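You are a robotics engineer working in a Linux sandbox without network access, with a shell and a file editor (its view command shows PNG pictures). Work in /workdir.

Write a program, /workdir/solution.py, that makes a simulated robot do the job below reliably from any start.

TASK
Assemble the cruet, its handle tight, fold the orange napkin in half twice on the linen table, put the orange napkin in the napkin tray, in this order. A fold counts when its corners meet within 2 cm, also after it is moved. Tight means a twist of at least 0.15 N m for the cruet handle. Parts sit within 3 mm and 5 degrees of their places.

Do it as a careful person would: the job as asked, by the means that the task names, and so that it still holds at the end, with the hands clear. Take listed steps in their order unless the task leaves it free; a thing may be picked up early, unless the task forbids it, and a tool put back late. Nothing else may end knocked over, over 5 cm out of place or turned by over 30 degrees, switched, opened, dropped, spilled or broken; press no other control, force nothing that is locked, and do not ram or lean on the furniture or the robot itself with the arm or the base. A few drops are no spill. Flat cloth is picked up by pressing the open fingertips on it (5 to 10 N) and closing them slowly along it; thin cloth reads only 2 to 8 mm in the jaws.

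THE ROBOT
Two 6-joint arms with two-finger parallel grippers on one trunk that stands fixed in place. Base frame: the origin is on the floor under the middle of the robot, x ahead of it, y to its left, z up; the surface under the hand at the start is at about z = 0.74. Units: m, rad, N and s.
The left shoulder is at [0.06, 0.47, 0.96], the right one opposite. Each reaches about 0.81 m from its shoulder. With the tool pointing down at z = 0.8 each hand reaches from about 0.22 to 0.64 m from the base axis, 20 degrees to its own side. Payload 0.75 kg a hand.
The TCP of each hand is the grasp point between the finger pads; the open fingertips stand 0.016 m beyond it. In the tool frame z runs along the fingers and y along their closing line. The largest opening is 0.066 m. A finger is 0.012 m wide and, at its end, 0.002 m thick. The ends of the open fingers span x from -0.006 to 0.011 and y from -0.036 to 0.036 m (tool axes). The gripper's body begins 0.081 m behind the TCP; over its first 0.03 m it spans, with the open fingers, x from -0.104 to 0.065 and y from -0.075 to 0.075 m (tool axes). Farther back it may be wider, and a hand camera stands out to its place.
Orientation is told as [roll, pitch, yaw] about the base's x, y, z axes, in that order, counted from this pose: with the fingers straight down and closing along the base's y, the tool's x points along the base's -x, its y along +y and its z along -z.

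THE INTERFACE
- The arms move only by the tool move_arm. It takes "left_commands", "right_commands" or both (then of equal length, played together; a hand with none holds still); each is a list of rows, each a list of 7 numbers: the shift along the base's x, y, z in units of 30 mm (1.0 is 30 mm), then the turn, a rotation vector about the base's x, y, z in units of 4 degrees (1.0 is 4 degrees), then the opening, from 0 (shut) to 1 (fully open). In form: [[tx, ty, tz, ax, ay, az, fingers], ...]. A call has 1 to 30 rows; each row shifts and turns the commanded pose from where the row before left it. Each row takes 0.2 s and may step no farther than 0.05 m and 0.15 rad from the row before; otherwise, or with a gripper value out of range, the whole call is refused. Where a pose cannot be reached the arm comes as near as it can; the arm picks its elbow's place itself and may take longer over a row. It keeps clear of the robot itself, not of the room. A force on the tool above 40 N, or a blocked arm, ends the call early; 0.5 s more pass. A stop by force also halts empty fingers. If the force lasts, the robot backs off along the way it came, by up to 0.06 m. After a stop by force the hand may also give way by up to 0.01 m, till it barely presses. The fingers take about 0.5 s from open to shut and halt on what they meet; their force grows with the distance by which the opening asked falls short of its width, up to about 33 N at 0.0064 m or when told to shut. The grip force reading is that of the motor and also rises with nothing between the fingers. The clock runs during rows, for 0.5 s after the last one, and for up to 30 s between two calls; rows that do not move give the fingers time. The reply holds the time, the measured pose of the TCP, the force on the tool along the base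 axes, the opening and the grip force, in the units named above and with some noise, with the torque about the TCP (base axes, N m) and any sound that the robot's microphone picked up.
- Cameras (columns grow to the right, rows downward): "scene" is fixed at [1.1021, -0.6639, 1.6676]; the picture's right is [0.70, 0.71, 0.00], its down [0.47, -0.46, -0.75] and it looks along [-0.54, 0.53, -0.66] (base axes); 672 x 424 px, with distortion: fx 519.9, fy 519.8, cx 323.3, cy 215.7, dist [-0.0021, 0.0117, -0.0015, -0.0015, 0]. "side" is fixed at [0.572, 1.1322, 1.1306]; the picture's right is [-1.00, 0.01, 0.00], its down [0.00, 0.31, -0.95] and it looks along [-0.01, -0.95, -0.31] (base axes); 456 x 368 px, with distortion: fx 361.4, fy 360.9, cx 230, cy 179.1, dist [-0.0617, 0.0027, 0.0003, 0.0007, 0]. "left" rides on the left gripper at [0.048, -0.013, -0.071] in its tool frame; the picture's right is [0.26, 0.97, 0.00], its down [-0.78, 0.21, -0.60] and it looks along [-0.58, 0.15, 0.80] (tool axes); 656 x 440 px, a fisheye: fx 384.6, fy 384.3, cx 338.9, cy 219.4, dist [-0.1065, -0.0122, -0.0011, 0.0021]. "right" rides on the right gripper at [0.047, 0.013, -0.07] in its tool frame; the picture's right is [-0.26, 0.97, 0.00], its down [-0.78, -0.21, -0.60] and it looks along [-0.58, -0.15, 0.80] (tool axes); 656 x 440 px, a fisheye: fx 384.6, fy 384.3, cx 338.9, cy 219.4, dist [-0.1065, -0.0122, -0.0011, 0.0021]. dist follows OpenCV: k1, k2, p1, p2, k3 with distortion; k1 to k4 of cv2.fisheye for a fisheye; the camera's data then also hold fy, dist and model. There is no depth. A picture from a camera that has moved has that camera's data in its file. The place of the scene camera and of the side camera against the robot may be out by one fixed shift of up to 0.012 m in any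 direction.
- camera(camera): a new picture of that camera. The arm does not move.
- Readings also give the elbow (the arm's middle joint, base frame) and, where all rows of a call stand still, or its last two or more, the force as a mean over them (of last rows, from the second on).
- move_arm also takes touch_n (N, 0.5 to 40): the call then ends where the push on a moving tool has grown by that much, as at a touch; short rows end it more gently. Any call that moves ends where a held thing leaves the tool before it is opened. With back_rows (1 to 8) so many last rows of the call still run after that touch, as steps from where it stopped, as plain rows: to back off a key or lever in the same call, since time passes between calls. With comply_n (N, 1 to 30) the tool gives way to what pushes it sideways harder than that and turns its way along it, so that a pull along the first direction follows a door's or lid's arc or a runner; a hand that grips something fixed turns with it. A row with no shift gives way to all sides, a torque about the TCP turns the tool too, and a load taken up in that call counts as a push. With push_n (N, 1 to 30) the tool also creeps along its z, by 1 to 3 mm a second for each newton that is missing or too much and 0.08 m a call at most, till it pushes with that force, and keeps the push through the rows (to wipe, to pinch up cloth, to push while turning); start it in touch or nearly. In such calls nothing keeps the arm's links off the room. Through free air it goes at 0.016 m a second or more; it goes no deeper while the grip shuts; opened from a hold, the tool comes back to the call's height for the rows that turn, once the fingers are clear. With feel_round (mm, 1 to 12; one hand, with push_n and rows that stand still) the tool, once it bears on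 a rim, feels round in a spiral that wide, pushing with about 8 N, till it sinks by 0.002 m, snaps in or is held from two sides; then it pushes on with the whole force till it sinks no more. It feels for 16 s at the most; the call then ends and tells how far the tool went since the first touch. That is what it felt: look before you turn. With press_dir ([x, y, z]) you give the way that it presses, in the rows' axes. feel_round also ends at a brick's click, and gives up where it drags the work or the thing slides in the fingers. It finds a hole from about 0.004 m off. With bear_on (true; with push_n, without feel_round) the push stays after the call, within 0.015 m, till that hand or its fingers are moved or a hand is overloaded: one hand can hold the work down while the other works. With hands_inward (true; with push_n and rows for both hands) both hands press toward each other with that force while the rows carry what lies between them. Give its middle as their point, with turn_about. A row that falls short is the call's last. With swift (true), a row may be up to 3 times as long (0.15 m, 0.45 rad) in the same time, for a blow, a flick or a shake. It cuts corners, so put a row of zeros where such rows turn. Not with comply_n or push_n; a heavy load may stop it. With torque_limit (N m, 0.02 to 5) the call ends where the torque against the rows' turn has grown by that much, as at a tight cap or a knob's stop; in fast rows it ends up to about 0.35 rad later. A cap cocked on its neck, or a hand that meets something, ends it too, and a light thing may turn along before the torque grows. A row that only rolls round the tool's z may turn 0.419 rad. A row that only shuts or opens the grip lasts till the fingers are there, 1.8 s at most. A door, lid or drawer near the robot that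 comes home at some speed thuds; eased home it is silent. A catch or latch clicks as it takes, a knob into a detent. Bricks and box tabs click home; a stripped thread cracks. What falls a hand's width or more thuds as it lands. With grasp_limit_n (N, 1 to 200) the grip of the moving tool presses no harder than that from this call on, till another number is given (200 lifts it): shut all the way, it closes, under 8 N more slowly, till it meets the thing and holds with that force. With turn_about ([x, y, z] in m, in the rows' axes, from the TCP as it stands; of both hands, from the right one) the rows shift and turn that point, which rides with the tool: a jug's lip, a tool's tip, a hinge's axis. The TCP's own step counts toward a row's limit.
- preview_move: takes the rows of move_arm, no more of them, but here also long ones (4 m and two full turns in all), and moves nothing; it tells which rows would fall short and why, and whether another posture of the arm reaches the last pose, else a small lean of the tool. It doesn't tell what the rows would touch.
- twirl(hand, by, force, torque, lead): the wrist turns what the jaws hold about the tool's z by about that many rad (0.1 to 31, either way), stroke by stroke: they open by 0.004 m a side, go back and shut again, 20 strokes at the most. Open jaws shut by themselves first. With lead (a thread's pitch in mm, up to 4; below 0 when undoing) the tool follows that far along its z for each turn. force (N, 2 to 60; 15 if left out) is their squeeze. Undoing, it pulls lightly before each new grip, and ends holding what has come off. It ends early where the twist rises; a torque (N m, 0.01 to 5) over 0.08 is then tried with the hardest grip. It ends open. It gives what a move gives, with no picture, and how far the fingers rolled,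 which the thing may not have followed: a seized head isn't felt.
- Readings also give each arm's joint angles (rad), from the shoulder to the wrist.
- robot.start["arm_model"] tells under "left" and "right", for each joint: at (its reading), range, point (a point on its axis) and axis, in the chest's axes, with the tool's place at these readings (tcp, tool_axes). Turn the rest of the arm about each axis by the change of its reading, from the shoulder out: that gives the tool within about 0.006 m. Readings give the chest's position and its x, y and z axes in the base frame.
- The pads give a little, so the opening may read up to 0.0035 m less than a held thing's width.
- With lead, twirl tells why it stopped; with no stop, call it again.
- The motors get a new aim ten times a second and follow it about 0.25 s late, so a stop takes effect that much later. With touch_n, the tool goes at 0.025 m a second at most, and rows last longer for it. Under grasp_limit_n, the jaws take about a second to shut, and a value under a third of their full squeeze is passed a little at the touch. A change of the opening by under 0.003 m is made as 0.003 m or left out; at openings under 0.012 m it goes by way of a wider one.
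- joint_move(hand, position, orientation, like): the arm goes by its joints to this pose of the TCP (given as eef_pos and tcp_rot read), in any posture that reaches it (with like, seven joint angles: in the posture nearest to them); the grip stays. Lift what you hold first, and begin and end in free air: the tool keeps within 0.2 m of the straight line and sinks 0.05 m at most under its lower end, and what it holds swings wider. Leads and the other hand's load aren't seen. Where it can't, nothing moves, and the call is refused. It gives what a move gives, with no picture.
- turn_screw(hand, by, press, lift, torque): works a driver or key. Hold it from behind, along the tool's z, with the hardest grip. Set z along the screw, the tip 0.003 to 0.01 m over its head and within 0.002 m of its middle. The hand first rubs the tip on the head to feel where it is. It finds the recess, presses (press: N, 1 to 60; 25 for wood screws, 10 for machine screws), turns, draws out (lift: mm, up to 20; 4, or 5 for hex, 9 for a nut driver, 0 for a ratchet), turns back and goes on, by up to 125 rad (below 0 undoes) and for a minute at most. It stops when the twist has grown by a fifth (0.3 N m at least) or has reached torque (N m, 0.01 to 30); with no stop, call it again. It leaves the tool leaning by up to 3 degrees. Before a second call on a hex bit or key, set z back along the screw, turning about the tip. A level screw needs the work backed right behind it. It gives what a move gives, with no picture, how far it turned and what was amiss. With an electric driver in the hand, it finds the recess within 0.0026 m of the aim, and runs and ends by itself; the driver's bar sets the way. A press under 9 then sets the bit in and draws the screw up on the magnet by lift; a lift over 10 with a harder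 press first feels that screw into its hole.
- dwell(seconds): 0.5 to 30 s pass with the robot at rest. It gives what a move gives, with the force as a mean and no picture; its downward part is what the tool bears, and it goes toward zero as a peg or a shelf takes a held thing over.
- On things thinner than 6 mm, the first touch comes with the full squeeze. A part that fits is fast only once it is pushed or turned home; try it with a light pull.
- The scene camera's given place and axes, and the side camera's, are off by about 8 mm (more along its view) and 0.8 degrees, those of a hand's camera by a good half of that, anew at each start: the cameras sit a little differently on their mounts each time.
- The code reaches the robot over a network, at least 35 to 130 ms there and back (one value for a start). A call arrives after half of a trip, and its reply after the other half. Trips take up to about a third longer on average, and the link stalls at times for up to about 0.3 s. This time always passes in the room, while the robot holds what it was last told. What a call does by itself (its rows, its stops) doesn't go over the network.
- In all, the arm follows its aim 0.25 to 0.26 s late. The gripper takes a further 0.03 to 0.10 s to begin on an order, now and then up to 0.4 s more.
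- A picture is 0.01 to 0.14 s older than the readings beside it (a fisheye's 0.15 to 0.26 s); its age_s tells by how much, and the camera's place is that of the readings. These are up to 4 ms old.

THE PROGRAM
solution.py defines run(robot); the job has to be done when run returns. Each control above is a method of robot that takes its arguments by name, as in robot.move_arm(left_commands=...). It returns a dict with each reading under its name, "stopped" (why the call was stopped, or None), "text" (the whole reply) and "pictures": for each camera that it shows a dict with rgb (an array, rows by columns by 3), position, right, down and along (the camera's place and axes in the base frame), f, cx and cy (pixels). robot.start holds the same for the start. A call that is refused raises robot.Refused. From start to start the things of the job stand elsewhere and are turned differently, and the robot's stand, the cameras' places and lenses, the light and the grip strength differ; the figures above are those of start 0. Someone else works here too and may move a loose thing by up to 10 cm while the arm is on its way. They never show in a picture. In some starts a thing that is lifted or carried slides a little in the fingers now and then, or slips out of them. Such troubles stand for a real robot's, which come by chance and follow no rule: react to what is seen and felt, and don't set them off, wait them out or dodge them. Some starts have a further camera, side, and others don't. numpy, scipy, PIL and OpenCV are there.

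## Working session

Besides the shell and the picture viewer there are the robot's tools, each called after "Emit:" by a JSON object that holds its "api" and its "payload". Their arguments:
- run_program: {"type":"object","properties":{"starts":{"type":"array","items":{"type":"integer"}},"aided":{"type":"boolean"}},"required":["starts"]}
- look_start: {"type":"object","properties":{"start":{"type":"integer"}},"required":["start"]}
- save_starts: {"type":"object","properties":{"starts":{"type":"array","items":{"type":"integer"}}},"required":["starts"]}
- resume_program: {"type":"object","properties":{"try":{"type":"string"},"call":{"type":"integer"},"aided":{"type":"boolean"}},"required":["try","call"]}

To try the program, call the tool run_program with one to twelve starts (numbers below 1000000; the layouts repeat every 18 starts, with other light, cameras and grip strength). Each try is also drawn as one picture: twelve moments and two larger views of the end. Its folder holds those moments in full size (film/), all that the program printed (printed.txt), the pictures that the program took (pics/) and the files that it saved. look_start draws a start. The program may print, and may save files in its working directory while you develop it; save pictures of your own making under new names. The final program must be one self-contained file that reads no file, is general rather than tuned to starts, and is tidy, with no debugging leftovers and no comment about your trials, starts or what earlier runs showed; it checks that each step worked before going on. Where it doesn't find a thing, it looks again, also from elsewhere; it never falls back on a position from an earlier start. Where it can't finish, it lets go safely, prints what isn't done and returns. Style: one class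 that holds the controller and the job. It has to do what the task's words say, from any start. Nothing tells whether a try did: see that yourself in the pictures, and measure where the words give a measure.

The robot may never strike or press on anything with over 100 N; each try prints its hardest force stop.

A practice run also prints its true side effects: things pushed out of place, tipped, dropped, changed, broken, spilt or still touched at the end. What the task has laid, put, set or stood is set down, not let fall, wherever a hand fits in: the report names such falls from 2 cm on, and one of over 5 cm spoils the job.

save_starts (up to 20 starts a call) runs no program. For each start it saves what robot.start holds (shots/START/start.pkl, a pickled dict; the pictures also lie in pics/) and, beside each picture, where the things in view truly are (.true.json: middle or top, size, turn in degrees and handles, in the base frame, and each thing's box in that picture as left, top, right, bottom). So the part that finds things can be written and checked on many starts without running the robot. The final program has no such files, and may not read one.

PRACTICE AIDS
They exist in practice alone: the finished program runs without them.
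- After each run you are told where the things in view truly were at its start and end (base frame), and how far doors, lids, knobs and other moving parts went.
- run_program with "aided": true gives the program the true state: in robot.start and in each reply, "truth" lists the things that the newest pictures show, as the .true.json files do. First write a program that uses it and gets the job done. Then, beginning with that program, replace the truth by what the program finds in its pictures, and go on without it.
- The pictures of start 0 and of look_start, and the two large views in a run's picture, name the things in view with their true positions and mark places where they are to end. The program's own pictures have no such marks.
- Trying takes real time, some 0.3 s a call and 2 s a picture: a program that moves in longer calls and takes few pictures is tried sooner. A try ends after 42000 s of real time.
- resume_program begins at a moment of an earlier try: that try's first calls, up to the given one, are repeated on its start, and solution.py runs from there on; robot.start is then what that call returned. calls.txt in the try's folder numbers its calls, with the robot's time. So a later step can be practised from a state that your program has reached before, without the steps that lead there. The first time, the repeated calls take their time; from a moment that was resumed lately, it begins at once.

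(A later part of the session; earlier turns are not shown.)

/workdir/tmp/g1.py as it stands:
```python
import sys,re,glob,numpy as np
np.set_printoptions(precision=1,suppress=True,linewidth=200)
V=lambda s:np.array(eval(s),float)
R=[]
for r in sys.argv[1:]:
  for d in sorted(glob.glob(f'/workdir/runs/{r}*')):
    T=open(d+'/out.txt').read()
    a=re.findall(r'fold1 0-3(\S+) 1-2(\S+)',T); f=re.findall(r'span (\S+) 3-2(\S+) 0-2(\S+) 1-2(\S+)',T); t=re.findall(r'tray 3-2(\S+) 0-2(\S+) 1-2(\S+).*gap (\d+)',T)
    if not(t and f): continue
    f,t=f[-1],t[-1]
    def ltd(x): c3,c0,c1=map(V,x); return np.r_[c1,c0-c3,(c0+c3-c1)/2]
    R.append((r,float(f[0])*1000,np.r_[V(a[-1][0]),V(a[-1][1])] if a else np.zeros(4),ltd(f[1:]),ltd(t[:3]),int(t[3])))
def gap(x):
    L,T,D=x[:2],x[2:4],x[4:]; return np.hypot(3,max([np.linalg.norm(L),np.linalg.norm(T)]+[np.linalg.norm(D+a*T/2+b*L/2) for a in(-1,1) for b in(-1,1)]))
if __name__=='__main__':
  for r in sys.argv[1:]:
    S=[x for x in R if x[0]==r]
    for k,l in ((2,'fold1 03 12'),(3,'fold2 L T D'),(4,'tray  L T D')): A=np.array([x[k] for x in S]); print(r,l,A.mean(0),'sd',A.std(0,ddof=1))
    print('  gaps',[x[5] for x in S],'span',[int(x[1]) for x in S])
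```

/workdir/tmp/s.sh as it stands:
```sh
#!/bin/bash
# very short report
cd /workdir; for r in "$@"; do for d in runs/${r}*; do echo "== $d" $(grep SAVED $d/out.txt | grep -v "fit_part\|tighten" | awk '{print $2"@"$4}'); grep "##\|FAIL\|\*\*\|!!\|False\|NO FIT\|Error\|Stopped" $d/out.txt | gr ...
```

Emit:
{"api": "run_program", "payload": {"starts": [47,48,49,50,51,52,53,54], "aided": true}}

```text
start 47: the program ran to its end; ended at 722 s after 454 calls; force stops 0; side effects: none; picture: runs/200_start47/film.png
truly, at the start (base frame, m): salt pot middle [0.405, -0.272, 0.775], turned -90.0 degrees; pepper pot middle [0.405, -0.342, 0.775], turned -90.0 degrees; oregano pot middle [0.483, -0.45, 0.775], turned -90.0 degrees; mustard pot middle [0.402, -0.418, 0.775], turned -90.0 degrees; cruet column middle [0.55, -0.45, 0.771], turned -90.0 degrees; cruet handle middle [0.6, -0.42, 0.764], turned -90.0 degrees; orange napkin middle [0.471, -0.011, 0.741], its own corners [[0.311, 0.183, 0.741], [0.28, -0.171, 0.741], [0.63, -0.201, 0.741], [0.661, 0.145, 0.741]], 98% lying open; linen table top [0.595, -0.02, 0.74], turned -90.0 degrees; napkin tray top [0.495, 0.32, 0.745], turned -90.0 degrees; cruet tray middle [0.495, -0.36, 0.746], turned -90.0 degrees; cruet stand middle [0.539, -0.324, 0.783], turned -90.0 degrees; napkin tray middle [0.495, 0.32, 0.755], turned -90.0 degrees
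truly, at the end (base frame, m): salt pot middle [0.572, -0.361, 0.787], turned -154.0 degrees; pepper pot middle [0.576, -0.295, 0.787], turned -113.0 degrees; oregano pot middle [0.51, -0.291, 0.787], turned -109.0 degrees; mustard pot middle [0.505, -0.358, 0.787], turned -70.0 degrees; cruet column middle [0.541, -0.326, 0.783], turned -97.0 degrees; cruet handle middle [0.54, -0.326, 0.831], turned -60.0 degrees; orange napkin middle [0.491, 0.32, 0.749], its own corners [[0.583, 0.237, 0.75], [0.575, 0.242, 0.747], [0.578, 0.242, 0.746], [0.568, 0.227, 0.747]], 26% lying open; linen table top [0.595, -0.02, 0.74], turned -90.0 degrees; napkin tray top [0.495, 0.32, 0.745], turned -90.0 degrees; napkin tray middle [0.495, 0.32, 0.755], turned -90.0 degrees; cruet tray middle [0.497, -0.36, 0.746], turned -90.0 degrees; cruet stand middle [0.54, -0.326, 0.783], turned -94.0 degrees

start 48: the program ran to its end; ended at 705 s after 443 calls; force stops 0; side effects: none; picture: runs/200_start48/film.png
truly, at the start (base frame, m): salt pot middle [0.355, -0.272, 0.775], turned -90.0 degrees; pepper pot middle [0.355, -0.342, 0.775], turned -90.0 degrees; oregano pot middle [0.433, -0.45, 0.775], turned -90.0 degrees; mustard pot middle [0.352, -0.418, 0.775], turned -90.0 degrees; cruet column middle [0.5, -0.45, 0.771], turned -90.0 degrees; cruet handle middle [0.55, -0.42, 0.764], turned -90.0 degrees; orange napkin middle [0.491, -0.001, 0.741], its own corners [[0.323, 0.187, 0.741], [0.307, -0.169, 0.741], [0.658, -0.184, 0.741], [0.674, 0.162, 0.741]], 98% lying open; linen table top [0.545, -0.02, 0.74], turned -90.0 degrees; napkin tray top [0.445, 0.32, 0.745], turned -90.0 degrees; cruet stand middle [0.489, -0.324, 0.783], turned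 -90.0 degrees; cruet tray middle [0.445, -0.36, 0.746], turned -90.0 degrees; napkin tray middle [0.445, 0.32, 0.755], turned -90.0 degrees
truly, at the end (base frame, m): salt pot middle [0.522, -0.356, 0.787], turned -153.0 degrees; pepper pot middle [0.525, -0.291, 0.787], turned -112.0 degrees; oregano pot middle [0.458, -0.288, 0.787], turned -107.0 degrees; mustard pot middle [0.456, -0.354, 0.787], turned -68.0 degrees; cruet column middle [0.49, -0.322, 0.783], turned -95.0 degrees; cruet handle middle [0.49, -0.323, 0.831], turned -62.0 degrees; orange napkin middle [0.439, 0.332, 0.748], its own corners [[0.527, 0.249, 0.75], [0.513, 0.247, 0.747], [0.515, 0.245, 0.746], [0.521, 0.246, 0.749]], 26% lying open; linen table top [0.545, -0.02, 0.74], turned -90.0 degrees; napkin tray top [0.445, 0.32, 0.745], turned -90.0 degrees; napkin tray middle [0.445, 0.32, 0.755], turned -90.0 degrees; cruet tray middle [0.446, -0.359, 0.746], turned -90.0 degrees; cruet stand middle [0.49, -0.323, 0.783], turned -92.0 degrees

start 49: the program ran to its end; ended at 763 s after 471 calls; force stops 0; side effects: none; picture: runs/200_start49/film.png
truly, at the start (base frame, m): salt pot middle [0.355, -0.272, 0.775], turned -90.0 degrees; pepper pot middle [0.355, -0.342, 0.775], turned -90.0 degrees; oregano pot middle [0.433, -0.45, 0.775], turned -90.0 degrees; mustard pot middle [0.352, -0.418, 0.775], turned -90.0 degrees; cruet column middle [0.5, -0.45, 0.771], turned -90.0 degrees; cruet handle middle [0.55, -0.42, 0.764], turned -90.0 degrees; orange napkin middle [0.399, -0.019, 0.741], its own corners [[0.197, 0.131, 0.741], [0.252, -0.22, 0.741], [0.599, -0.165, 0.741], [0.546, 0.177, 0.741]], 98% lying open; linen table top [0.545, -0.02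, 0.74], turned -90.0 degrees; napkin tray top [0.445, 0.32, 0.745], turned -90.0 degrees; cruet tray middle [0.445, -0.36, 0.746], turned -90.0 degrees; cruet stand middle [0.489, -0.324, 0.783], turned -90.0 degrees
truly, at the end (base frame, m): salt pot middle [0.521, -0.361, 0.787], turned -153.0 degrees; pepper pot middle [0.523, -0.296, 0.787], turned -113.0 degrees; oregano pot middle [0.457, -0.293, 0.787], turned -137.0 degrees; mustard pot middle [0.455, -0.359, 0.787], turned -68.0 degrees; cruet column middle [0.488, -0.327, 0.783], turned -99.0 degrees; cruet handle middle [0.489, -0.327, 0.831], turned -51.0 degrees; orange napkin middle [0.444, 0.322, 0.748], its own corners [[0.543, 0.244, 0.748], [0.528, 0.247, 0.747], [0.53, 0.247, 0.746], [0.536, 0.242, 0.748]], 26% lying open; linen table top [0.545, -0.02, 0.74], turned -90.0 degrees; napkin tray top [0.445, 0.32, 0.745], turned -90.0 degrees; napkin tray middle [0.445, 0.32, 0.755], turned -90.0 degrees; cruet tray middle [0.446, -0.36, 0.746], turned -90.0 degrees; cruet stand middle [0.489, -0.327, 0.783], turned -92.0 degrees

start 50: the program ran to its end; ended at 828 s after 513 calls; force stops 0; side effects: none; picture: runs/200_start50/film.png
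truly, at the start (base frame, m): salt pot middle [0.355, -0.272, 0.775], turned -90.0 degrees; pepper pot middle [0.355, -0.342, 0.775], turned -90.0 degrees; oregano pot middle [0.433, -0.45, 0.775], turned -90.0 degrees; mustard pot middle [0.352, -0.418, 0.775], turned -90.0 degrees; cruet column middle [0.5, -0.45, 0.771], turned -90.0 degrees; cruet handle middle [0.55, -0.42, 0.764], turned -90.0 degrees; orange napkin middle [0.408, -0.038, 0.741], its own corners [[0.241, 0.151, 0.741], [0.223, -0.205, 0.741], [0.574, -0.222, 0.741], [0.592, 0.124, 0.741]], 98% lying open; linen table top [0.545, -0.02, 0.74], turned -90.0 degrees; napkin tray top [0.445, 0.32, 0.745], turned -90.0 degrees; cruet tray middle [0.445, -0.36, 0.746], turned -90.0 degrees; cruet stand middle [0.489, -0.324, 0.783], turned -90.0 degrees; napkin tray middle [0.445, 0.32, 0.755], turned -90.0 degrees
truly, at the end (base frame, m): salt pot middle [0.523, -0.361, 0.787], turned -152.0 degrees; pepper pot middle [0.526, -0.295, 0.787], turned -113.0 degrees; oregano pot middle [0.46, -0.292, 0.787], turned -108.0 degrees; mustard pot middle [0.456, -0.359, 0.787], turned -69.0 degrees; cruet column middle [0.492, -0.327, 0.783], turned -95.0 degrees; cruet handle middle [0.491, -0.327, 0.831], turned -65.0 degrees; orange napkin middle [0.447, 0.32, 0.748], its own corners [[0.531, 0.239, 0.749], [0.527, 0.232, 0.747], [0.53, 0.231, 0.746], [0.526, 0.237, 0.749]], 26% lying open; linen table top [0.545, -0.02, 0.74], turned -90.0 degrees; napkin tray top [0.445, 0.32, 0.745], turned -90.0 degrees; napkin tray middle [0.445, 0.32, 0.755], turned -90.0 degrees; cruet tray middle [0.447, -0.36, 0.746], turned -90.0 degrees; cruet stand middle [0.491, -0.327, 0.783], turned -93.0 degrees

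start 51: the program ran to its end; ended at 665 s after 433 calls; force stops 0; side effects: none; picture: runs/200_start51/film.png
truly, at the start (base frame, m): salt pot middle [0.355, -0.272, 0.775], turned -90.0 degrees; pepper pot middle [0.355, -0.342, 0.775], turned -90.0 degrees; oregano pot middle [0.433, -0.45, 0.775], turned -90.0 degrees; mustard pot middle [0.352, -0.418, 0.775], turned -90.0 degrees; cruet column middle [0.5, -0.45, 0.771], turned -90.0 degrees; cruet handle middle [0.55, -0.42, 0.764], turned -90.0 degrees; orange napkin middle [0.427, -0.006, 0.741], its own corners [[0.243, 0.165, 0.741], [0.259, -0.19, 0.741], [0.61, -0.173, 0.741], [0.594, 0.173, 0.741]], 98% lying open; linen table top [0.545, -0.02, 0.74], turned -90.0 degrees; napkin tray top [0.445, 0.32, 0.745], turned -90.0 degrees; cruet tray middle [0.445, -0.36, 0.746], turned -90.0 degrees; cruet stand middle [0.489, -0.324, 0.783], turned -90.0 degrees; napkin tray middle [0.445, 0.32, 0.755], turned -90.0 degrees
truly, at the end (base frame, m): salt pot middle [0.524, -0.361, 0.787], turned -152.0 degrees; pepper pot middle [0.526, -0.295, 0.787], turned -111.0 degrees; oregano pot middle [0.467, -0.296, 0.791], turned -101.0 degrees; mustard pot middle [0.459, -0.359, 0.787], turned -67.0 degrees; cruet column middle [0.491, -0.327, 0.783], turned -99.0 degrees; cruet handle middle [0.492, -0.327, 0.831], turned -67.0 degrees; orange napkin middle [0.41, -0.105, 0.744], its own corners [[0.483, -0.202, 0.743], [0.484, -0.178, 0.742], [0.491, -0.179, 0.741], [0.466, -0.221, 0.741]], 29% lying open; linen table top [0.545, -0.02, 0.74], turned -90.0 degrees; napkin tray top [0.445, 0.32, 0.745], turned -90.0 degrees; napkin tray middle [0.445, 0.32, 0.755],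 turned -90.0 degrees; cruet tray middle [0.447, -0.361, 0.746], turned -90.0 degrees; cruet stand middle [0.492, -0.327, 0.783], turned -92.0 degrees

start 52: the program ran to its end; ended at 789 s after 498 calls; force stops 0; side effects: none; picture: runs/200_start52/film.png
truly, at the start (base frame, m): salt pot middle [0.355, -0.272, 0.775], turned -90.0 degrees; pepper pot middle [0.355, -0.342, 0.775], turned -90.0 degrees; oregano pot middle [0.433, -0.45, 0.775], turned -90.0 degrees; mustard pot middle [0.352, -0.418, 0.775], turned -90.0 degrees; cruet column middle [0.5, -0.45, 0.771], turned -90.0 degrees; cruet handle middle [0.55, -0.42, 0.764], turned -90.0 degrees; orange napkin middle [0.471, -0.002, 0.741], its own corners [[0.286, 0.169, 0.741], [0.304, -0.187, 0.741], [0.654, -0.169, 0.741], [0.638, 0.178, 0.741]], 97% lying open; linen table top [0.545, -0.02, 0.74], turned -90.0 degrees; napkin tray top [0.445, 0.32, 0.745], turned -90.0 degrees; cruet stand middle [0.489, -0.324, 0.783], turned -90.0 degrees; cruet tray middle [0.445, -0.36, 0.746], turned -90.0 degrees; napkin tray middle [0.445, 0.32, 0.755], turned -90.0 degrees
truly, at the end (base frame, m): salt pot middle [0.52, -0.362, 0.787], turned -154.0 degrees; pepper pot middle [0.525, -0.295, 0.787], turned -115.0 degrees; oregano pot middle [0.458, -0.29, 0.787], turned -109.0 degrees; mustard pot middle [0.453, -0.357, 0.787], turned -69.0 degrees; cruet column middle [0.489, -0.327, 0.783], turned -98.0 degrees; cruet handle middle [0.489, -0.326, 0.831], turned -61.0 degrees; orange napkin middle [0.442, 0.319, 0.749], its own corners [[0.542, 0.239, 0.746], [0.513, 0.235, 0.747], [0.517, 0.232, 0.746], [0.52, 0.227, 0.747]], 27% lying open; linen table top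 [0.545, -0.02, 0.74], turned -90.0 degrees; napkin tray top [0.445, 0.32, 0.745], turned -90.0 degrees; napkin tray middle [0.445, 0.32, 0.755], turned -90.0 degrees; cruet tray middle [0.446, -0.36, 0.746], turned -90.0 degrees; cruet stand middle [0.489, -0.326, 0.783], turned -94.0 degrees

start 53: the program ran to its end; ended at 685 s after 433 calls; force stops 0; side effects: none; picture: runs/200_start53/film.png
truly, at the start (base frame, m): salt pot middle [0.355, -0.272, 0.775], turned -90.0 degrees; pepper pot middle [0.355, -0.342, 0.775], turned -90.0 degrees; oregano pot middle [0.433, -0.45, 0.775], turned -90.0 degrees; mustard pot middle [0.352, -0.418, 0.775], turned -90.0 degrees; cruet column middle [0.5, -0.45, 0.771], turned -90.0 degrees; cruet handle middle [0.55, -0.42, 0.764], turned -90.0 degrees; orange napkin middle [0.454, -0.043, 0.741], its own corners [[0.283, 0.142, 0.741], [0.273, -0.214, 0.741], [0.623, -0.223, 0.741], [0.635, 0.123, 0.741]], 98% lying open; linen table top [0.545, -0.02, 0.74], turned -90.0 degrees; napkin tray top [0.445, 0.32, 0.745], turned -90.0 degrees; cruet tray middle [0.445, -0.36, 0.746], turned -90.0 degrees; cruet stand middle [0.489, -0.324, 0.783], turned -90.0 degrees; napkin tray middle [0.445, 0.32, 0.755], turned -90.0 degrees
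truly, at the end (base frame, m): salt pot middle [0.522, -0.354, 0.787], turned -152.0 degrees; pepper pot middle [0.525, -0.289, 0.787], turned -112.0 degrees; oregano pot middle [0.459, -0.285, 0.787], turned -107.0 degrees; mustard pot middle [0.456, -0.351, 0.787], turned -65.0 degrees; cruet column middle [0.49, -0.32, 0.783], turned -97.0 degrees; cruet handle middle [0.49, -0.32, 0.831], turned -55.0 degrees; orange napkin middle [0.447, 0.315, 0.748], its own corners [[0.53, 0.226, 0.748], [0.529, 0.229, 0.747], [0.531, 0.227, 0.746], [0.524, 0.224, 0.749]], 26% lying open; linen table top [0.545, -0.02, 0.74], turned -90.0 degrees; napkin tray top [0.445, 0.32, 0.745], turned -90.0 degrees; napkin tray middle [0.445, 0.32, 0.755], turned -90.0 degrees; cruet tray middle [0.447, -0.359, 0.746], turned -90.0 degrees; cruet stand middle [0.49, -0.32, 0.783], turned -93.0 degrees

start 54: the program ran to its end; ended at 731 s after 458 calls; force stops 0; side effects: none; picture: runs/200_start54/film.png
truly, at the start (base frame, m): salt pot middle [0.355, -0.272, 0.775], turned -90.0 degrees; pepper pot middle [0.355, -0.342, 0.775], turned -90.0 degrees; oregano pot middle [0.433, -0.45, 0.775], turned -90.0 degrees; mustard pot middle [0.352, -0.418, 0.775], turned -90.0 degrees; cruet column middle [0.5, -0.45, 0.771], turned -90.0 degrees; cruet handle middle [0.55, -0.42, 0.764], turned -90.0 degrees; orange napkin middle [0.452, 0.001, 0.741], its own corners [[0.273, 0.178, 0.741], [0.278, -0.178, 0.741], [0.629, -0.172, 0.741], [0.625, 0.174, 0.741]], 98% lying open; linen table top [0.545, -0.02, 0.74], turned -90.0 degrees; napkin tray top [0.445, 0.32, 0.745], turned -90.0 degrees; cruet stand middle [0.489, -0.324, 0.783], turned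 -90.0 degrees; cruet tray middle [0.445, -0.36, 0.746], turned -90.0 degrees; napkin tray middle [0.445, 0.32, 0.755], turned -90.0 degrees
truly, at the end (base frame, m): salt pot middle [0.521, -0.354, 0.787], turned -151.0 degrees; pepper pot middle [0.522, -0.289, 0.787], turned -112.0 degrees; oregano pot middle [0.456, -0.287, 0.787], turned -106.0 degrees; mustard pot middle [0.454, -0.354, 0.787], turned -66.0 degrees; cruet column middle [0.488, -0.321, 0.783], turned -100.0 degrees; cruet handle middle [0.488, -0.321, 0.831], turned -63.0 degrees; orange napkin middle [0.447, 0.33, 0.749], its own corners [[0.542, 0.247, 0.749], [0.53, 0.254, 0.747], [0.537, 0.258, 0.746], [0.522, 0.237, 0.748]], 27% lying open; linen table top [0.545, -0.02, 0.74], turned -90.0 degrees; napkin tray top [0.445, 0.32, 0.745], turned -90.0 degrees; napkin tray middle [0.445, 0.32, 0.755], turned -90.0 degrees; cruet tray middle [0.446, -0.359, 0.746], turned -90.0 degrees; cruet stand middle [0.488, -0.321, 0.783], turned -91.0 degrees
```

```bash
cd /workdir && SKIP=creep tmp/s.sh 200; python3 tmp/g1.py 200; cat runs/200_start51/printed.txt | tail -5
```

```text
== runs/200_start47 cruet@243 take@272 two@306 hang@314 fold1@330 pair@366 held2@382 fold2@400 held4@437
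[330] ## fold1 0-3[-7,-4] 1-2[3,-3] z [1,1,1,1] gap 8 top 8
[400] ## fold2 span 0.129 3-2[-4,-17] 0-2[6,-8] 1-2[-3,-2] z [5,2,1,2] gap 17 top 21
[445] ## tray 3-2[-10,-15] 0-2[5,-5] 1-2[-3,0] z [10,7,6,7] gap 18 top 26
== runs/200_start48 cruet@227 take@260 two@295 hang@305 fold1@321 pair@357 held2@373 fold2@390 held4@426
[321] ## fold1 0-3[-5,-3] 1-2[0,0] z [1,2,1,1] gap 6 top 7
[390] ## fold2 span 0.127 3-2[8,7] 0-2[11,5] 1-2[-3,-3] z [6,1,1,6] gap 17 top 18
[434] ## tray 3-2[6,1] 0-2[12,4] 1-2[-2,2] z [10,7,6,9] gap 14 top 25
== runs/200_start49 cruet@269 take@295 two@326 hang@334 fold1@350 pair@384 held2@398 fold2@415 held4@454
  !! [99] oregano pot (433 -450 775) -> (455 -435 775) -90 tilt 0
  ** [288] OOR: row 21 (row 21: joint 2 at its end (1 is at the shoulder); sho left OOR: row 21 (row 21: joint 2 at its 
[350] ## fold1 0-3[-4,-1] 1-2[-2,3] z [1,1,1,1] gap 4 top 5
[415] ## fold2 span 0.120 3-2[6,-5] 0-2[12,-4] 1-2[-3,-2] z [3,1,1,3] gap 15 top 19
[462] ## tray 3-2[6,-5] 0-2[13,-3] 1-2[-2,0] z [8,7,6,8] gap 15 top 26
== runs/200_start50 cruet@275 take@302 cruet@314 take@339 two@370 hang@379 fold1@395 pair@428 held2@442 fold2@460 held4@496
[312] FAIL set_down the napkin is not in the fingers
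[395] ## fold1 0-3[-6,-5] 1-2[1,-2] z [1,1,1,1] gap 8 top 5
[460] ## fold2 span 0.128 3-2[1,4] 0-2[1,5] 1-2[-3,-1] z [3,1,1,4] gap 8 top 19
[504] ## tray 3-2[-4,6] 0-2[1,8] 1-2[-3,1] z [9,7,6,9] gap 9 top 23
== runs/200_start51 cruet@258 take@285 two@314 hang@322 fold1@338 pair@371 held2@389 fold2@410
  ** [105] stopped in row 7 (right hand): the held thing left the tool; the commanded pose is now the measured one
[104-106] insert oregano -> False (-14.1 -106.6 86.9)
[115-115] sits oregano -> False seen(-21.2 -160.3 -13.6) true(-21.7 -159.3 -12) tilt0
[99-115] fit_part oregano -> False 
[338] ## fold1 0-3[1,-3] 1-2[5,0] z [2,2,1,1] gap 5 top 10
  !! [408] oregano pot (456 -292 791) -> (468 -297 791) -101 tilt 23
[410] ## fold2 span 0.153 3-2[-15,-46] 0-2[-3,-24] 1-2[-7,-1] z [3,2,1,1] gap 49 top 22
Stopped because the napkin is not seen to lie folded twice. Not done: its second fold, putting it in the napkin tray.
[428] FAIL set_down the napkin is not seen to lie folded twice
== runs/200_start52 cruet@261 take@287 two@315 hang@321 fold1@337 pair@370 held2@384 fold2@399 held4@481
[337] ## fold1 0-3[-6,-5] 1-2[3,-2] z [1,1,1,1] gap 8 top 8
[399] ## fold2 span 0.112 3-2[5,-7] 0-2[23,4] 1-2[-5,-2] z [1,1,1,2] gap 28 top 25
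[417] FAIL set_down the napkin has been moved
[431] FAIL set_down the napkin has been moved
[445] FAIL set_down the napkin has been moved
[489] ## tray 3-2[3,-5] 0-2[25,7] 1-2[-4,3] z [6,7,6,7] gap 29 top 28
== runs/200_start53 cruet@234 take@259 two@288 hang@297 fold1@313 pair@345 held2@361 fold2@379 held4@416
[313] ## fold1 0-3[-6,-5] 1-2[1,-2] z [1,1,1,1] gap 8 top 5
[379] ## fold2 span 0.128 3-2[-1,-15] 0-2[1,-9] 1-2[-3,0] z [3,2,1,2] gap 15 top 17
[424] ## tray 3-2[-7,-3] 0-2[-1,-1] 1-2[-2,2] z [8,7,6,9] gap 8 top 24
== runs/200_start54 cruet@241 take@269 two@303 hang@313 fold1@329 pair@366 held2@383 fold2@401 held4@441
[329] ## fold1 0-3[-6,-2] 1-2[-1,1] z [1,1,1,1] gap 6 top 5
[401] ## fold2 span 0.132 3-2[-5,-20] 0-2[7,-13] 1-2[-6,-7] z [6,1,1,3] gap 21 top 20
[449] ## tray 3-2[-15,-21] 0-2[5,-11] 1-2[-7,-4] z [9,7,6,8] gap 26 top 25
200 fold1 03 12 [-5.7 -3.6  0.7 -0.7] sd [1.  1.6 1.9 2.1]
200 fold2 L T D [-3.7 -2.4  7.3  4.7  6.9 -4. ] sd [1.3 2.2 6.4 4.8 5.7 8.4]
200 tray  L T D [-3.3  0.6 11.6  5.9  4.4 -3.4] sd [1.8 2.3 7.3 4.6 7.5 6.9]
  gaps [18, 14, 15, 9, 29, 8, 26] span [129, 127, 120, 128, 112, 128, 132]
```

```bash
cd /workdir && cat src/70_napkin.py
```

```text
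    # ---- Taking hold of cloth ----

    def press(self, hand, pose):
        """Go down from a pose until the fingertips press with about 7 N; returns the place that they are kept from."""
        self.settle(hand, pose, TIPS, 0.0015)
        level, depth = self.tips(hand)[2], 0.012
        for _ in range(4):
            self.lower(hand, depth, step=0.004)
            level -= depth
            depth = 0.0045 - (self.tips(hand)[2] - level)
            if depth < 0.0008:
                break
        return at_height(self.tips(hand), level)

    def outward(self, hand, place):
        return bearing(heading(place - self.arms[hand].true.points[0]))

    def shut(self, hand, poses, openings):
        """Shut the fingers slowly on the napkin while the hand goes through poses."""
        self.taken[hand] = poses[-1]
        if self.follow({hand: poses}, rest=5, openings=openings):
            self.set_opening([hand], 0, rows=6)

    def pinch(self, hand, poses, openings, give=0.0):
        """Press the fingertips down from the first pose and shut them slowly, along the others."""
        (place, tool), self.arms[hand].opening = poses[0], openings[0]
        self.move({hand: (place + 0.06 * UP, tool)})
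        self.check_unmoved([hand])
        self.move({hand: (place + 0.005 * UP, tool)}, step=0.02)
        shift = self.press(hand, poses[0]) - place - tool @ TIPS + give - 0.003 * self.outward(hand, place)
        self.shut(hand, [(place + shift, tool) for place, tool in poses], openings)
        self.check_hold([hand])

    def nip(self, hand, spot, yaw):
        """Pinch up a pleat that runs along yaw."""
        self.pinch(hand, [self.tips_at(hand, spot + 0.009 * UP, pointing_down(yaw))] * 7, np.linspace(0.044, 0, 7))

    def scoop(self, hand, spot, yaw, tilts):
        """Take up an edge on the left of yaw: one finger rests on a spot while the other sweeps the edge up to it."""
        openings = np.linspace(0.064, 0, 9)
        poses = [self.tips_at(hand, off(Record(origin=spot, yaw=yaw), 0, opening / 2, 0.01),
                              turn(-tilt * bearing(yaw)) @ pointing_down(yaw))
                 for opening, tilt in zip(openings, np.linspace(*tilts, 9))]
        self.pinch(hand, poses, openings, 0.003 * bearing(yaw - np.pi / 2))

    def spade_pose(self, hand, corner, style, ahead, aside, height=0.006, progress=1.0, swivel=0.0):
        """The pose with one finger slanting above the other, the lower one's tip ahead and inboard of a corner."""
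        side, (slant, roll) = SIDE[hand], [np.interp(progress, (0, 1), angles) for angles in (style.slants, style.rolls)]
        tool = pitched(hand, corner.yaw - side * (slant + swivel), style.pitch - swivel / 8, 0.0, style.spin - side * roll)
        tips = off(corner, ahead, -side * aside, height) + (style.opening / 2 + 0.002) * upper_side(tool)
        return tips - tool @ TIPS, tool

    def slip_under(self, hand, corner, style, entry):
        """Slip the lower finger under a raised edge, so far from its corner, and slide it to where it is to grip."""
        self.arms[hand].opening = style.opening
        goals = [{hand: self.spade_pose(hand, corner, style, *point)} for point in (
            (-0.02, entry - 0.008, 0.035, 0), (-0.022, entry, style.height, 0), (0.018, entry, style.height, 0),
            (0.018, max(entry - 0.04, style.grip[1]), 0.006, 0.67), style.grip)]
        self.move(*goals[:2])
        self.move(*goals[2:], step=0.01)

    def margin(self, hand, corner, style):
        """How far the cloth reaches outward from the lower finger; somewhat too far if its edge is out of sight."""
        (ahead, aside), outward = style.grip, np.arange(0, 0.045, 0.001)
        line = np.array([[off(corner, ahead + 0.01, SIDE[hand] * (out - aside), 0.007) for out in outward]])
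        votes = cloth_votes(self.look(hand), line)[0]
        return outward[votes > 0].max(initial=0 if (votes < 0).any() else aside + 0.012)

    def grip_corner(self, hand, corner, style):
        """Shift along the edge that lies on the lower finger until its corner is where it should be, and grip."""
        for _ in range(4):
            excess = self.margin(hand, corner, style) - style.grip[1]
            shift = excess if abs(excess) > 0.0055 else 0.0
            if shift:
                corner.origin = off(corner, 0, SIDE[hand] * shift)
                self.move({hand: self.spade_pose(hand, corner, style, *style.grip)}, step=0.005)
            if shift <= 0:
                break
        self.grips[hand] = Record(margin=style.grip[1] + excess - shift, spin=style.spin)
        self.shut_on_lower_finger(hand, corner, style)

    def shut_on_lower_finger(self, hand, corner, style):
        place, tool = self.spade_pose(hand, corner, style, *style.grip, swivel=style.swivel)
        if style.swivel:
            self.move({hand: (place, tool)}, step=0.01)
        openings = np.linspace(style.opening, 0, 7)
        self.shut(hand, [(place + (opening - style.opening) / 2 * upper_side(tool), tool) for opening in openings], openings)

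    def hover(self, hand, corner, style, height):
        spot = off(corner, 0, SIDE[hand] * (height - 0.05), height)
        self.move({hand: self.holding(hand, spot, pitched(hand, corner.yaw, 0.15, style.lean, style.spin))}, step=0.035)

    def find_corner(self, hand, corner, style):
        """The place of a corner, seen from close above."""
        side, self.arms[hand].opening = SIDE[hand], OPENING
        self.hover(hand, corner, style, 0.06)
        seen = fit_edges([self.look(hand)], corner, [(0.06, 0), (0, 0), (0, -0.04 * side)][::side], 0.05, 0.5)
        if not seen:
            raise Missed("a corner of the napkin is not where it should be")
        return seen.origin

    def take_corner(self, hand, corner, raised, style):
        """Grip a corner flat, by way of a point of its hem that the other hand has raised; returns the corner."""
        for closeness in (1.0, 0.85):
            place = self.find_corner(hand, corner, style)
            corner = Record(origin=place, yaw=heading(raised - place) + SIDE[hand] * np.pi / 2)
            self.check_hold(set(HANDS) - {hand})
            self.slip_under(hand, corner, style, norm((raised - place)[:2]) - closeness * style.gap)
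            self.grip_corner(hand, corner, style)
            if self.holds_cloth(hand):
                return corner
            self.lift_off([hand])
        raise Missed("a corner of the napkin could not be gripped")

    def holding(self, hand, spot, tool, way=None):
        """The pose with the fingertips at a spot, leaning that way, or from the shoulder, as far as it takes to reach."""
        axis = np.cross(self.outward(hand, spot) if way is None else way, UP)
        poses = [(spot - leaning @ TIPS, leaning) for leaning in (turn(lean * axis) @ tool for lean in np.arange(0, 1.1, 0.03))]
        return next((pose for pose in poses if self.reaches(hand, pose)), poses[-1])

    def holds_cloth(self, hand):
        return 0.0008 < self.width(hand) < 0.014

    def check_hold(self, hands):
        if not all(map(self.holds_cloth, hands)):
            raise Missed("the napkin is not in the fingers")

    def drop_flaps(self, poses, way, width):
        """Open the hands with the fingers on the cloth's side at rest, so that the held corners fall flat that way."""
        openings = np.linspace(0, width, 5)
        paths = {}
        for hand, (place, tool) in poses.items():
            aside = at_height(tool[:, 1] * np.sign(tool[:, 1] @ way), abs(tool[2, 1]))
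            paths[hand] = [self.holding(hand, place + tool @ TIPS + opening / 2 * aside, tool) for opening in openings]
        self.follow(paths, rest=3, openings=openings)
        self.lift_off(poses, 0.004 * way)

    def lift_off(self, hands, shift=0.0):
        self.move(*[{hand: self.holding(hand, self.tips(hand) + shift + rise * UP, self.pose(hand)[1]) for hand in hands}
                    for rise in (0.005, 0.08)], step=0.015)

    def let_go(self, hands):
        self.set_opening(hands, 0.06)
        self.lift_off(hands)

    def set_down(self):
        """Take what the hands hold of the napkin back to where they took it, let it go and draw the hands out."""
        poses = {hand: (place + 0.025 * UP, tool) for hand, (place, tool) in self.taken.items()
                 if self.arms[hand].opening == 0 and self.holds_cloth(hand)}
        for hand in set(HANDS) - set(poses):
            self.draw_out(hand)
        if poses:
            self.move(poses, step=0.015)
            self.set_opening(poses, 0.055)
        for hand in poses:
            self.draw_out(hand)

    def draw_out(self, hand):
        self.lift_off([hand], -0.045 * at_height(self.pose(hand)[1][:, 2], 0))

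    # ---- Folding the napkin ----

    def slide_napkin(self, hem):
        """Draw the open napkin by its leading half until its near hem lies where both hands can slip under it."""
        def at(hand, frame, height):
            spot = off(frame, 0.255 if shift[0] > -0.015 else 0.06, 0.135 * SIDE[hand], height)
            return self.tips_at(hand, spot, pointing_down(heading(self.outward(hand, spot))))

        shift, spin = OPEN_HEM.origin - hem.origin, OPEN_HEM.yaw - hem.yaw
        self.set_opening(HANDS, 0.015, rows=1)
        self.move({hand: at(hand, hem, 0.07) for hand in HANDS})
        self.check_unmoved(HANDS)
        self.move({hand: at(hand, hem, 0.02) for hand in HANDS})
        frames = [Record(origin=hem.origin + t * shift, yaw=hem.yaw + t * spin) for t in np.linspace(0, 1, 20)]
        levels = {hand: self.press(hand, at(hand, hem, 0.01))[2] - TABLE_Z for hand in HANDS}
        self.follow({hand: [at(hand, frame, levels[hand]) for frame in frames] for hand in HANDS}, push_n=4)
        self.lift_off(HANDS)

    def take_hem(self, hem):
        """Take the near hem by its corners: each hand in turn raises it for the other."""
        self.nip("left", off(hem, 0.012), hem.yaw)
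        tool = turn(-0.65 * bearing(hem.yaw)) @ pointing_down(hem.yaw - 0.25)
        self.move({"left": self.holding("left", off(hem, 0.02, 0, 0.06), tool)}, step=0.015)
        corner = Record(origin=off(hem, -0.015, -0.135), yaw=hem.yaw - 0.1)
        self.take_corner("right", corner, off(hem, 0.008), UNDER_PLEAT)
        self.let_go(["left"])
        corner = Record(origin=off(hem, -0.02, 0.13), yaw=hem.yaw + 0.1)
        self.hover("left", corner, UNDER_CORNER, 0.1)
        self.move({"right": self.holding("right", RAISED_CORNER, pitched("right", 0.3, -0.1, 0.3))})
        self.take_corner("left", corner, RAISED_CORNER - [0.022, 0, 0], UNDER_CORNER)

    def off_centre(self):
        """How far left of the held hem's middle the middle between the hands is."""
        return (self.grips["right"].margin - self.grips["left"].margin) / 2

    def hem_poses(self, hem, ahead, height, pitch=0.0, lean=0.28):
        """Poses that hold the hem by its corners, ahead of the line on which it is to lie."""
        return {hand: self.holding(hand, off(hem, ahead, self.off_centre() + SIDE[hand] * self.span / 2, height),
                                   pitched(hand, hem.yaw, pitch, lean, grip.spin), bearing(hem.yaw) if pitch < 0 else None)
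                for hand, grip in self.grips.items()}

    def lower_hem(self, hem, by_corners=True):
        """The hem that lies on the table under the hands, found by its corners or else by its line alone."""
        views = [self.look(camera) for camera in ("scene", *HANDS)]
        if by_corners:
            return fit_edges(views, hem, [(0.04, HALF), (0, HALF), (0, -HALF), (0.04, -HALF)], 0.03, 0.12) or hem
        line = fit_edges(views, hem, [(0, HALF - 0.02), (0, 0.02 - HALF)], 0.03, 0.08) or hem
        return Record(origin=off(hem, (line.origin - hem.origin) @ bearing(line.yaw)), yaw=line.yaw)

    def stretch(self, hem, length, *point):
        """Part the hands until the edge between them holds them back."""
        for self.span in length - sum(grip.margin for grip in self.grips.values()) + np.arange(-0.012, 0.05, 0.007):
            self.move(self.hem_poses(hem, *point), step=0.018, rest=2)
            lag = self.span - norm(self.tips("left") - self.tips("right"))
            if lag > 0.005:
                break
        self.span -= lag - 0.002
        self.check_hold(HANDS)

    def hang(self):
        """Lift the napkin over the place where it is to lie."""
        self.stretch(OPEN_HEM, 2 * HALF, 0.05, 0.13)
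        self.move(self.hem_poses(OPEN_HEM, 0.09, 0.35), self.hem_poses(FOLDED_HEM, -0.02, 0.35), step=0.02, rest=10)

    def lay_leg(self, hem, leg):
        """Lead the held hem along a leg that is aimed at the lower hem; returns the last poses."""
        aim = Record(origin=off(hem, *HEM_AIM), yaw=hem.yaw)
        path = [self.hem_poses(aim, *point) for point in leg]
        self.move(*path, step=0.012)
        self.check_hold(HANDS)
        return path[-1]

    def lay_folded(self):
        """Lay the lower half of the hanging napkin down and bring the upper half back, anew if that drags it along."""
        hem = Record(origin=off(FOLDED_HEM, 0.003, -0.008), yaw=FOLDED_HEM.yaw + 0.015)
        self.lay_leg(hem, LAYING_OUT)
        hem = self.lower_hem(hem, by_corners=False)
        for leg in (LAYING_BACK, LAYING_ANEW, LAYING_ANEW):
            self.lay_leg(hem, leg)
            before = self.lower_hem(hem)
            poses = self.lay_leg(before, LAYING_DOWN)
            limit = Record(origin=off(before, -0.014), yaw=before.yaw)
            hem = self.lower_hem(limit)
            if all((off(hem, 0, left) - limit.origin) @ bearing(limit.yaw) > -0.001 for left in (-HALF, HALF)):
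                break
        self.drop_flaps(poses, -bearing(before.yaw), 0.04)

    def take_pair(self, fold, pair):
        """The left hand scoops up the fold and raises the strip's end for the right to grip its two open corners."""
        fold.origin = self.find_corner("left", fold, UNDER_PAIR)
        self.scoop("left", off(fold, 0.017, -0.034), fold.yaw, next(self.bites))
        top, tool = off(fold, 0.023, -0.05, 0.058), turn(-0.8 * bearing(fold.yaw)) @ pointing_down(fold.yaw)
        self.move({"left": self.holding("left", top, tool)}, step=0.015)
        self.check_lifted("left", off(fold, 0.012, -0.04), off(fold, 0.012, -0.075))
        pair.origin = self.take_corner("right", pair, top - 0.02 * bearing(fold.yaw), UNDER_FOLD).origin

    def take_fold(self, fold, pair):
        """The left hand lets the fold go and grips its corner flat, by way of the hem that the right now raises."""
        tool = pitched("right", pair.yaw + UNDER_FOLD.slants[1] + UNDER_FOLD.swivel, 0.7, 0.0, -0.1)
        poses = {"left": self.holding("left", off(fold, 0.015, -0.055, 0.04), self.pose("left")[1])}
        self.move({"right": self.holding("right", off(pair, *UNDER_FOLD.grip, 0.02), tool), **poses}, step=0.01)
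        self.drop_flaps(poses, bearing(fold.yaw + np.pi / 2), 0.05)
        fold = Record(origin=off(fold, -0.015, -0.01), yaw=fold.yaw)
        self.hover("left", fold, UNDER_PAIR, 0.08)
        self.move({"right": self.holding("right", off(pair, 0.024, 0.046, 0.06), tool)}, step=0.01)
        self.check_lifted("right", off(pair, 0.025, 0.015), off(pair, 0.025, 0.045))
        self.take_corner("left", fold, off(pair, 0.004, 0.046), UNDER_PAIR)

    def far_end(self, end, radius):
        """The strip's end that lies on the table, found by its two free corners."""
        half = STRIP / 2
        views, pair = [self.look(camera) for camera in ("scene", *HANDS)], Record(origin=off(end, 0, -half), yaw=end.yaw)
        pair = fit_edges(views, pair, [(-0.08, 0), (0, 0), (0, 0.16)], radius, 4 * radius) or pair
        return Record(origin=off(pair, END_AIM[0], END_AIM[1] - self.span / 2), yaw=pair.yaw + 0.01)

    def flip_end(self):
        """Draw the strip within reach by its near end and turn that end over onto the far one."""
        end = FAR_END
        self.stretch(end, STRIP, -0.17, 0.09, 0.2, 0.42)
        for leg, radius in zip(FLIPPING, (0.0, 0.07, 0.03)):
            self.check_hold(HANDS)
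            end = self.far_end(end, radius) if radius else end
            self.move(*[self.hem_poses(end, *point, 0.42) for point in leg], step=0.012)
        self.drop_flaps(self.hem_poses(end, *FLIPPING[-1][-1], 0.42), bearing(end.yaw), 0.04)

    def near_hem(self):
        napkin = self.find_napkin(SPREAD)
        return Record(origin=napkin.corners[:2].mean(0), yaw=heading(napkin.corners[0] - napkin.corners[1]) - np.pi / 2)

    def first_fold(self):
        hem = self.near_hem()
        for slack in (0.015, 0.03):
            if norm(hem.origin - OPEN_HEM.origin) > slack or abs(hem.yaw - OPEN_HEM.yaw) > 3.5 * slack:
                self.slide_napkin(hem)
                hem = self.near_hem()
        self.take_hem(hem)
        self.hang()
        self.lay_folded()
        self.find_napkin(HALVED)

    def second_fold(self):
        strip = self.find_napkin(HALVED)
        fold, pair = [Record(origin=corner, yaw=strip.yaw) for corner in strip.corners[:2]]
        self.take_pair(fold, pair)
        self.take_fold(fold, pair)
        self.flip_end()
        self.find_napkin(QUARTERED)

    # ---- Putting the napkin away ----

    def take_side(self, square):
        """Grip all layers flat at the middle of the first fold, which the right hand raises by the second."""
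        spine = Record(origin=square.corners[0], yaw=square.yaw)
        side = Record(origin=off(spine, HALF), yaw=spine.yaw - np.pi / 2)
        self.scoop("right", off(spine, 0.045, -0.028), spine.yaw + np.pi / 2, (0.04, 0.08))
        self.move({"right": self.holding("right", off(spine, 0.04, -0.035, 0.055), pitched("right", spine.yaw, 0.55, 0.4))}, step=0.01)
        self.move({"left": self.spade_pose("left", side, UNDER_SIDE, -0.08, 0.06, 0.12)}, step=0.035)
        self.slip_under("left", side, UNDER_SIDE, 0.105)
        self.move({"right": self.holding("right", off(spine, 0.04, -0.035, 0.02), pitched("right", spine.yaw, 0.55, 0.4))}, step=0.01)
        self.shut_on_lower_finger("left", side, UNDER_SIDE)
        self.check_hold(["left"])
        self.drop_flaps({"right": self.pose("right")}, -bearing(spine.yaw), 0.05)
        self.move({"right": self.holding("right", off(spine, 0, -0.25, 0.22), pointing_down(0.9))}, step=0.04)
        return side

    def lay_in_tray(self, side, tray):
        """Draw the folded napkin over the tray's rim and lay it down on the floor of the tray."""
        def at(spot, yaw, pitch):
            return {"left": self.holding("left", spot, pitched("left", yaw, pitch, 0.0, UNDER_SIDE.spin))}

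        path = [at(off(tray, ahead, 0, height), tray.yaw - np.pi, pitch) for ahead, height, pitch in CARRYING]
        self.move(at(self.tips("left") + 0.03 * UP, side.yaw, 0.7), *path, step=0.012)
        self.drop_flaps(path[-1], bearing(tray.yaw), 0.03)

    def put_away(self):
        tray = self.find_tray()
        side = self.take_side(self.find_napkin(QUARTERED))
        again = square_rim([self.look("scene")], tray.origin)
        if again and again.merit > SURE and norm(again.origin - tray.origin) > 0.012:
            tray = again
        self.lay_in_tray(side, tray)
        inside = (self.find_napkin(QUARTERED).points - tray.origin) @ turn(UP * tray.yaw)[:, :2]
        if np.mean(np.abs(inside).max(1) < RIM / 2) < 0.95:
            raise Unfinished("the napkin is not within the tray's rim")
```

```bash
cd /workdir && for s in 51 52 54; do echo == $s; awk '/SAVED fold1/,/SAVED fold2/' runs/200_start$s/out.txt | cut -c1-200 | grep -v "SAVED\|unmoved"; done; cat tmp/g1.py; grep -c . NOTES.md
```

```text
== 51
[344] found [[416,114],[322,-28],[608,-230],[718,-106]] size [380,181] yaw -0.63 fill 0.94 err [4,2]
[350] found [[418,116],[322,-28],[608,-230],[716,-102]] size [377,183] yaw -0.63 fill 0.94 err [4,2]
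[352] fit 1.06 moved [-2,0] 50 true
[360] shut w[31,396] l 
[365] fit 0.89 moved [-9,-14] 50 true 0[-6,16] 3[2,-3]
[368] margin 22 moved 0 tip [23,25,8] 0[5,14,31] 3[16,-7,27]
[370] shut w[31,18] r 0[-22,5,-23] 3[-2,3,-34]
[373] drop w[31,18] l  at[22,132,39] [[345,2,2],[351,0,1]]
[380] fit 1.08 moved [-8,-7] 50 true
[387] margin 23 moved -20 tip [23,-25,8]
[388] shut w[20,18] l 
[401] fit 0.70 moved [14,-43] -98 true 1[-9,1] 2[-1,0]
[405] fit 0.53 moved [-12,16] 120 true 1[8,8] 2[15,7]
[407] drop w[20,18] r 0[-21,-5,-22] 3[-3,0,-35] at[-16,-8,14] l  at[-14,136,10] [[19,5,2],[27,5,1]]
  !! [408] oregano pot (456.0 -292.0 791.0) -> (468.0 -297.0 791.0) -101.0 tilt 23
[410] ## fold2 span 0.153 3-2[-15,-46] 0-2[-3,-24] 1-2[-7,-1] z [3,2,1,1] gap 49 top 22
== 52
[343] found [[426,132],[326,-8],[602,-216],[714,-88]] size [376,181] yaw -0.66 fill 0.94 err [5,5]
[349] found [[426,132],[326,-6],[602,-214],[714,-94]] size [377,181] yaw -0.65 fill 0.94 err [5,7]
[351] fit 1.18 moved [-2,2] 25 true
[359] shut w[21,403] l 
[364] fit 1.17 moved [-5,-6] -25 true 0[-1,-1] 3[-1,1]
[367] margin 21 moved 0 tip [24,24,8] 0[9,-9,23] 3[12,-16,9]
[369] shut w[22,19] r 0[-8,4,-38] 3[3,4,-38]
[372] drop w[22,18] l  at[10,125,39] [[347,17,1],[346,13,1]]
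[379] fit 1.08 moved [-5,-13] 125 true
[382] margin 26 moved 0 tip [21,-24,7]
[383] shut w[19,18] l 
[390] fit 0.88 moved [22,-18] -42 true 1[-8,2] 2[-4,3]
[394] fit 1.01 moved [-12,0] 42 true 1[-8,1] 2[-4,2]
[396] drop w[19,19] r 0[-5,4,-34] 3[10,2,-34] at[-15,32,13] l  at[-15,135,8] [[3,12,1],[7,13,1]]
[399] ## fold2 span 0.112 3-2[5,-7] 0-2[23,4] 1-2[-5,-2] z [1,1,1,2] gap 28 top 25
== 54
[335] found [[414,126],[322,-18],[608,-214],[708,-74]] size [363,180] yaw -0.61 fill 0.98 err [4,3]
[341] found [[414,126],[322,-18],[610,-212],[708,-72]] size [363,180] yaw -0.6 fill 0.98 err [4,5]
[343] fit 1.10 moved [0,3] 25 true
[352] shut w[20,398] l 
[357] fit 1.10 moved [-18,0] -25 true 0[3,6] 3[8,1]
[363] margin 24 moved 2 tip [21,22,6] 0[8,15,27] 3[17,3,23]
[365] shut w[20,20] r 0[-10,-3,-30] 3[15,-2,-21]
[368] drop w[20,20] l  at[24,119,40] [[348,8,1],[354,11,1]]
[375] fit 0.96 moved [-12,-3] 75 true
[381] margin 24 moved -5 tip [21,-23,7]
[382] shut w[22,20] l 
[392] fit 0.97 moved [22,-18] -28 true 1[-6,0] 2[4,5]
[396] fit 1.02 moved [-10,10] 18 true 1[-6,-1] 2[3,4]
[398] drop w[22,22] r 0[-12,-2,-30] 3[12,-4,-24] at[-15,13,12] l  at[-11,139,10] [[5,3,1],[12,8,1]]
[401] ## fold2 span 0.132 3-2[-5,-20] 0-2[7,-13] 1-2[-6,-7] z [6,1,1,3] gap 21 top 20
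import sys,re,glob,numpy as np
np.set_printoptions(precision=1,suppress=True,linewidth=200)
V=lambda s:np.array(eval(s),float)
R=[]
for r in sys.argv[1:]:
  for d in sorted(glob.glob(f'/workdir/runs/{r}*')):
    T=open(d+'/out.txt').read()
    a=re.findall(r'fold1 0-3(\S+) 1-2(\S+)',T); f=re.findall(r'span (\S+) 3-2(\S+) 0-2(\S+) 1-2(\S+)',T); t=re.findall(r'tray 3-2(\S+) 0-2(\S+) 1-2(\S+).*gap (\d+)',T)
    if not(t and f): continue
    f,t=f[-1],t[-1]
    def ltd(x): c3,c0,c1=map(V,x); return np.r_[c1,c0-c3,(c0+c3-c1)/2]
    R.append((r,float(f[0])*1000,np.r_[V(a[-1][0]),V(a[-1][1])] if a else np.zeros(4),ltd(f[1:]),ltd(t[:3]),int(t[3])))
def gap(x):
    L,T,D=x[:2],x[2:4],x[4:]; return np.hypot(3,max([np.linalg.norm(L),np.linalg.norm(T)]+[np.linalg.norm(D+a*T/2+b*L/2) for a in(-1,1) for b in(-1,1)]))
if __name__=='__main__':
  for r in sys.argv[1:]:
    S=[x for x in R if x[0]==r]
    for k,l in ((2,'fold1 03 12'),(3,'fold2 L T D'),(4,'tray  L T D')): A=np.array([x[k] for x in S]); print(r,l,A.mean(0),'sd',A.std(0,ddof=1))
    print('  gaps',[x[5] for x in S],'span',[int(x[1]) for x in S])
196
```

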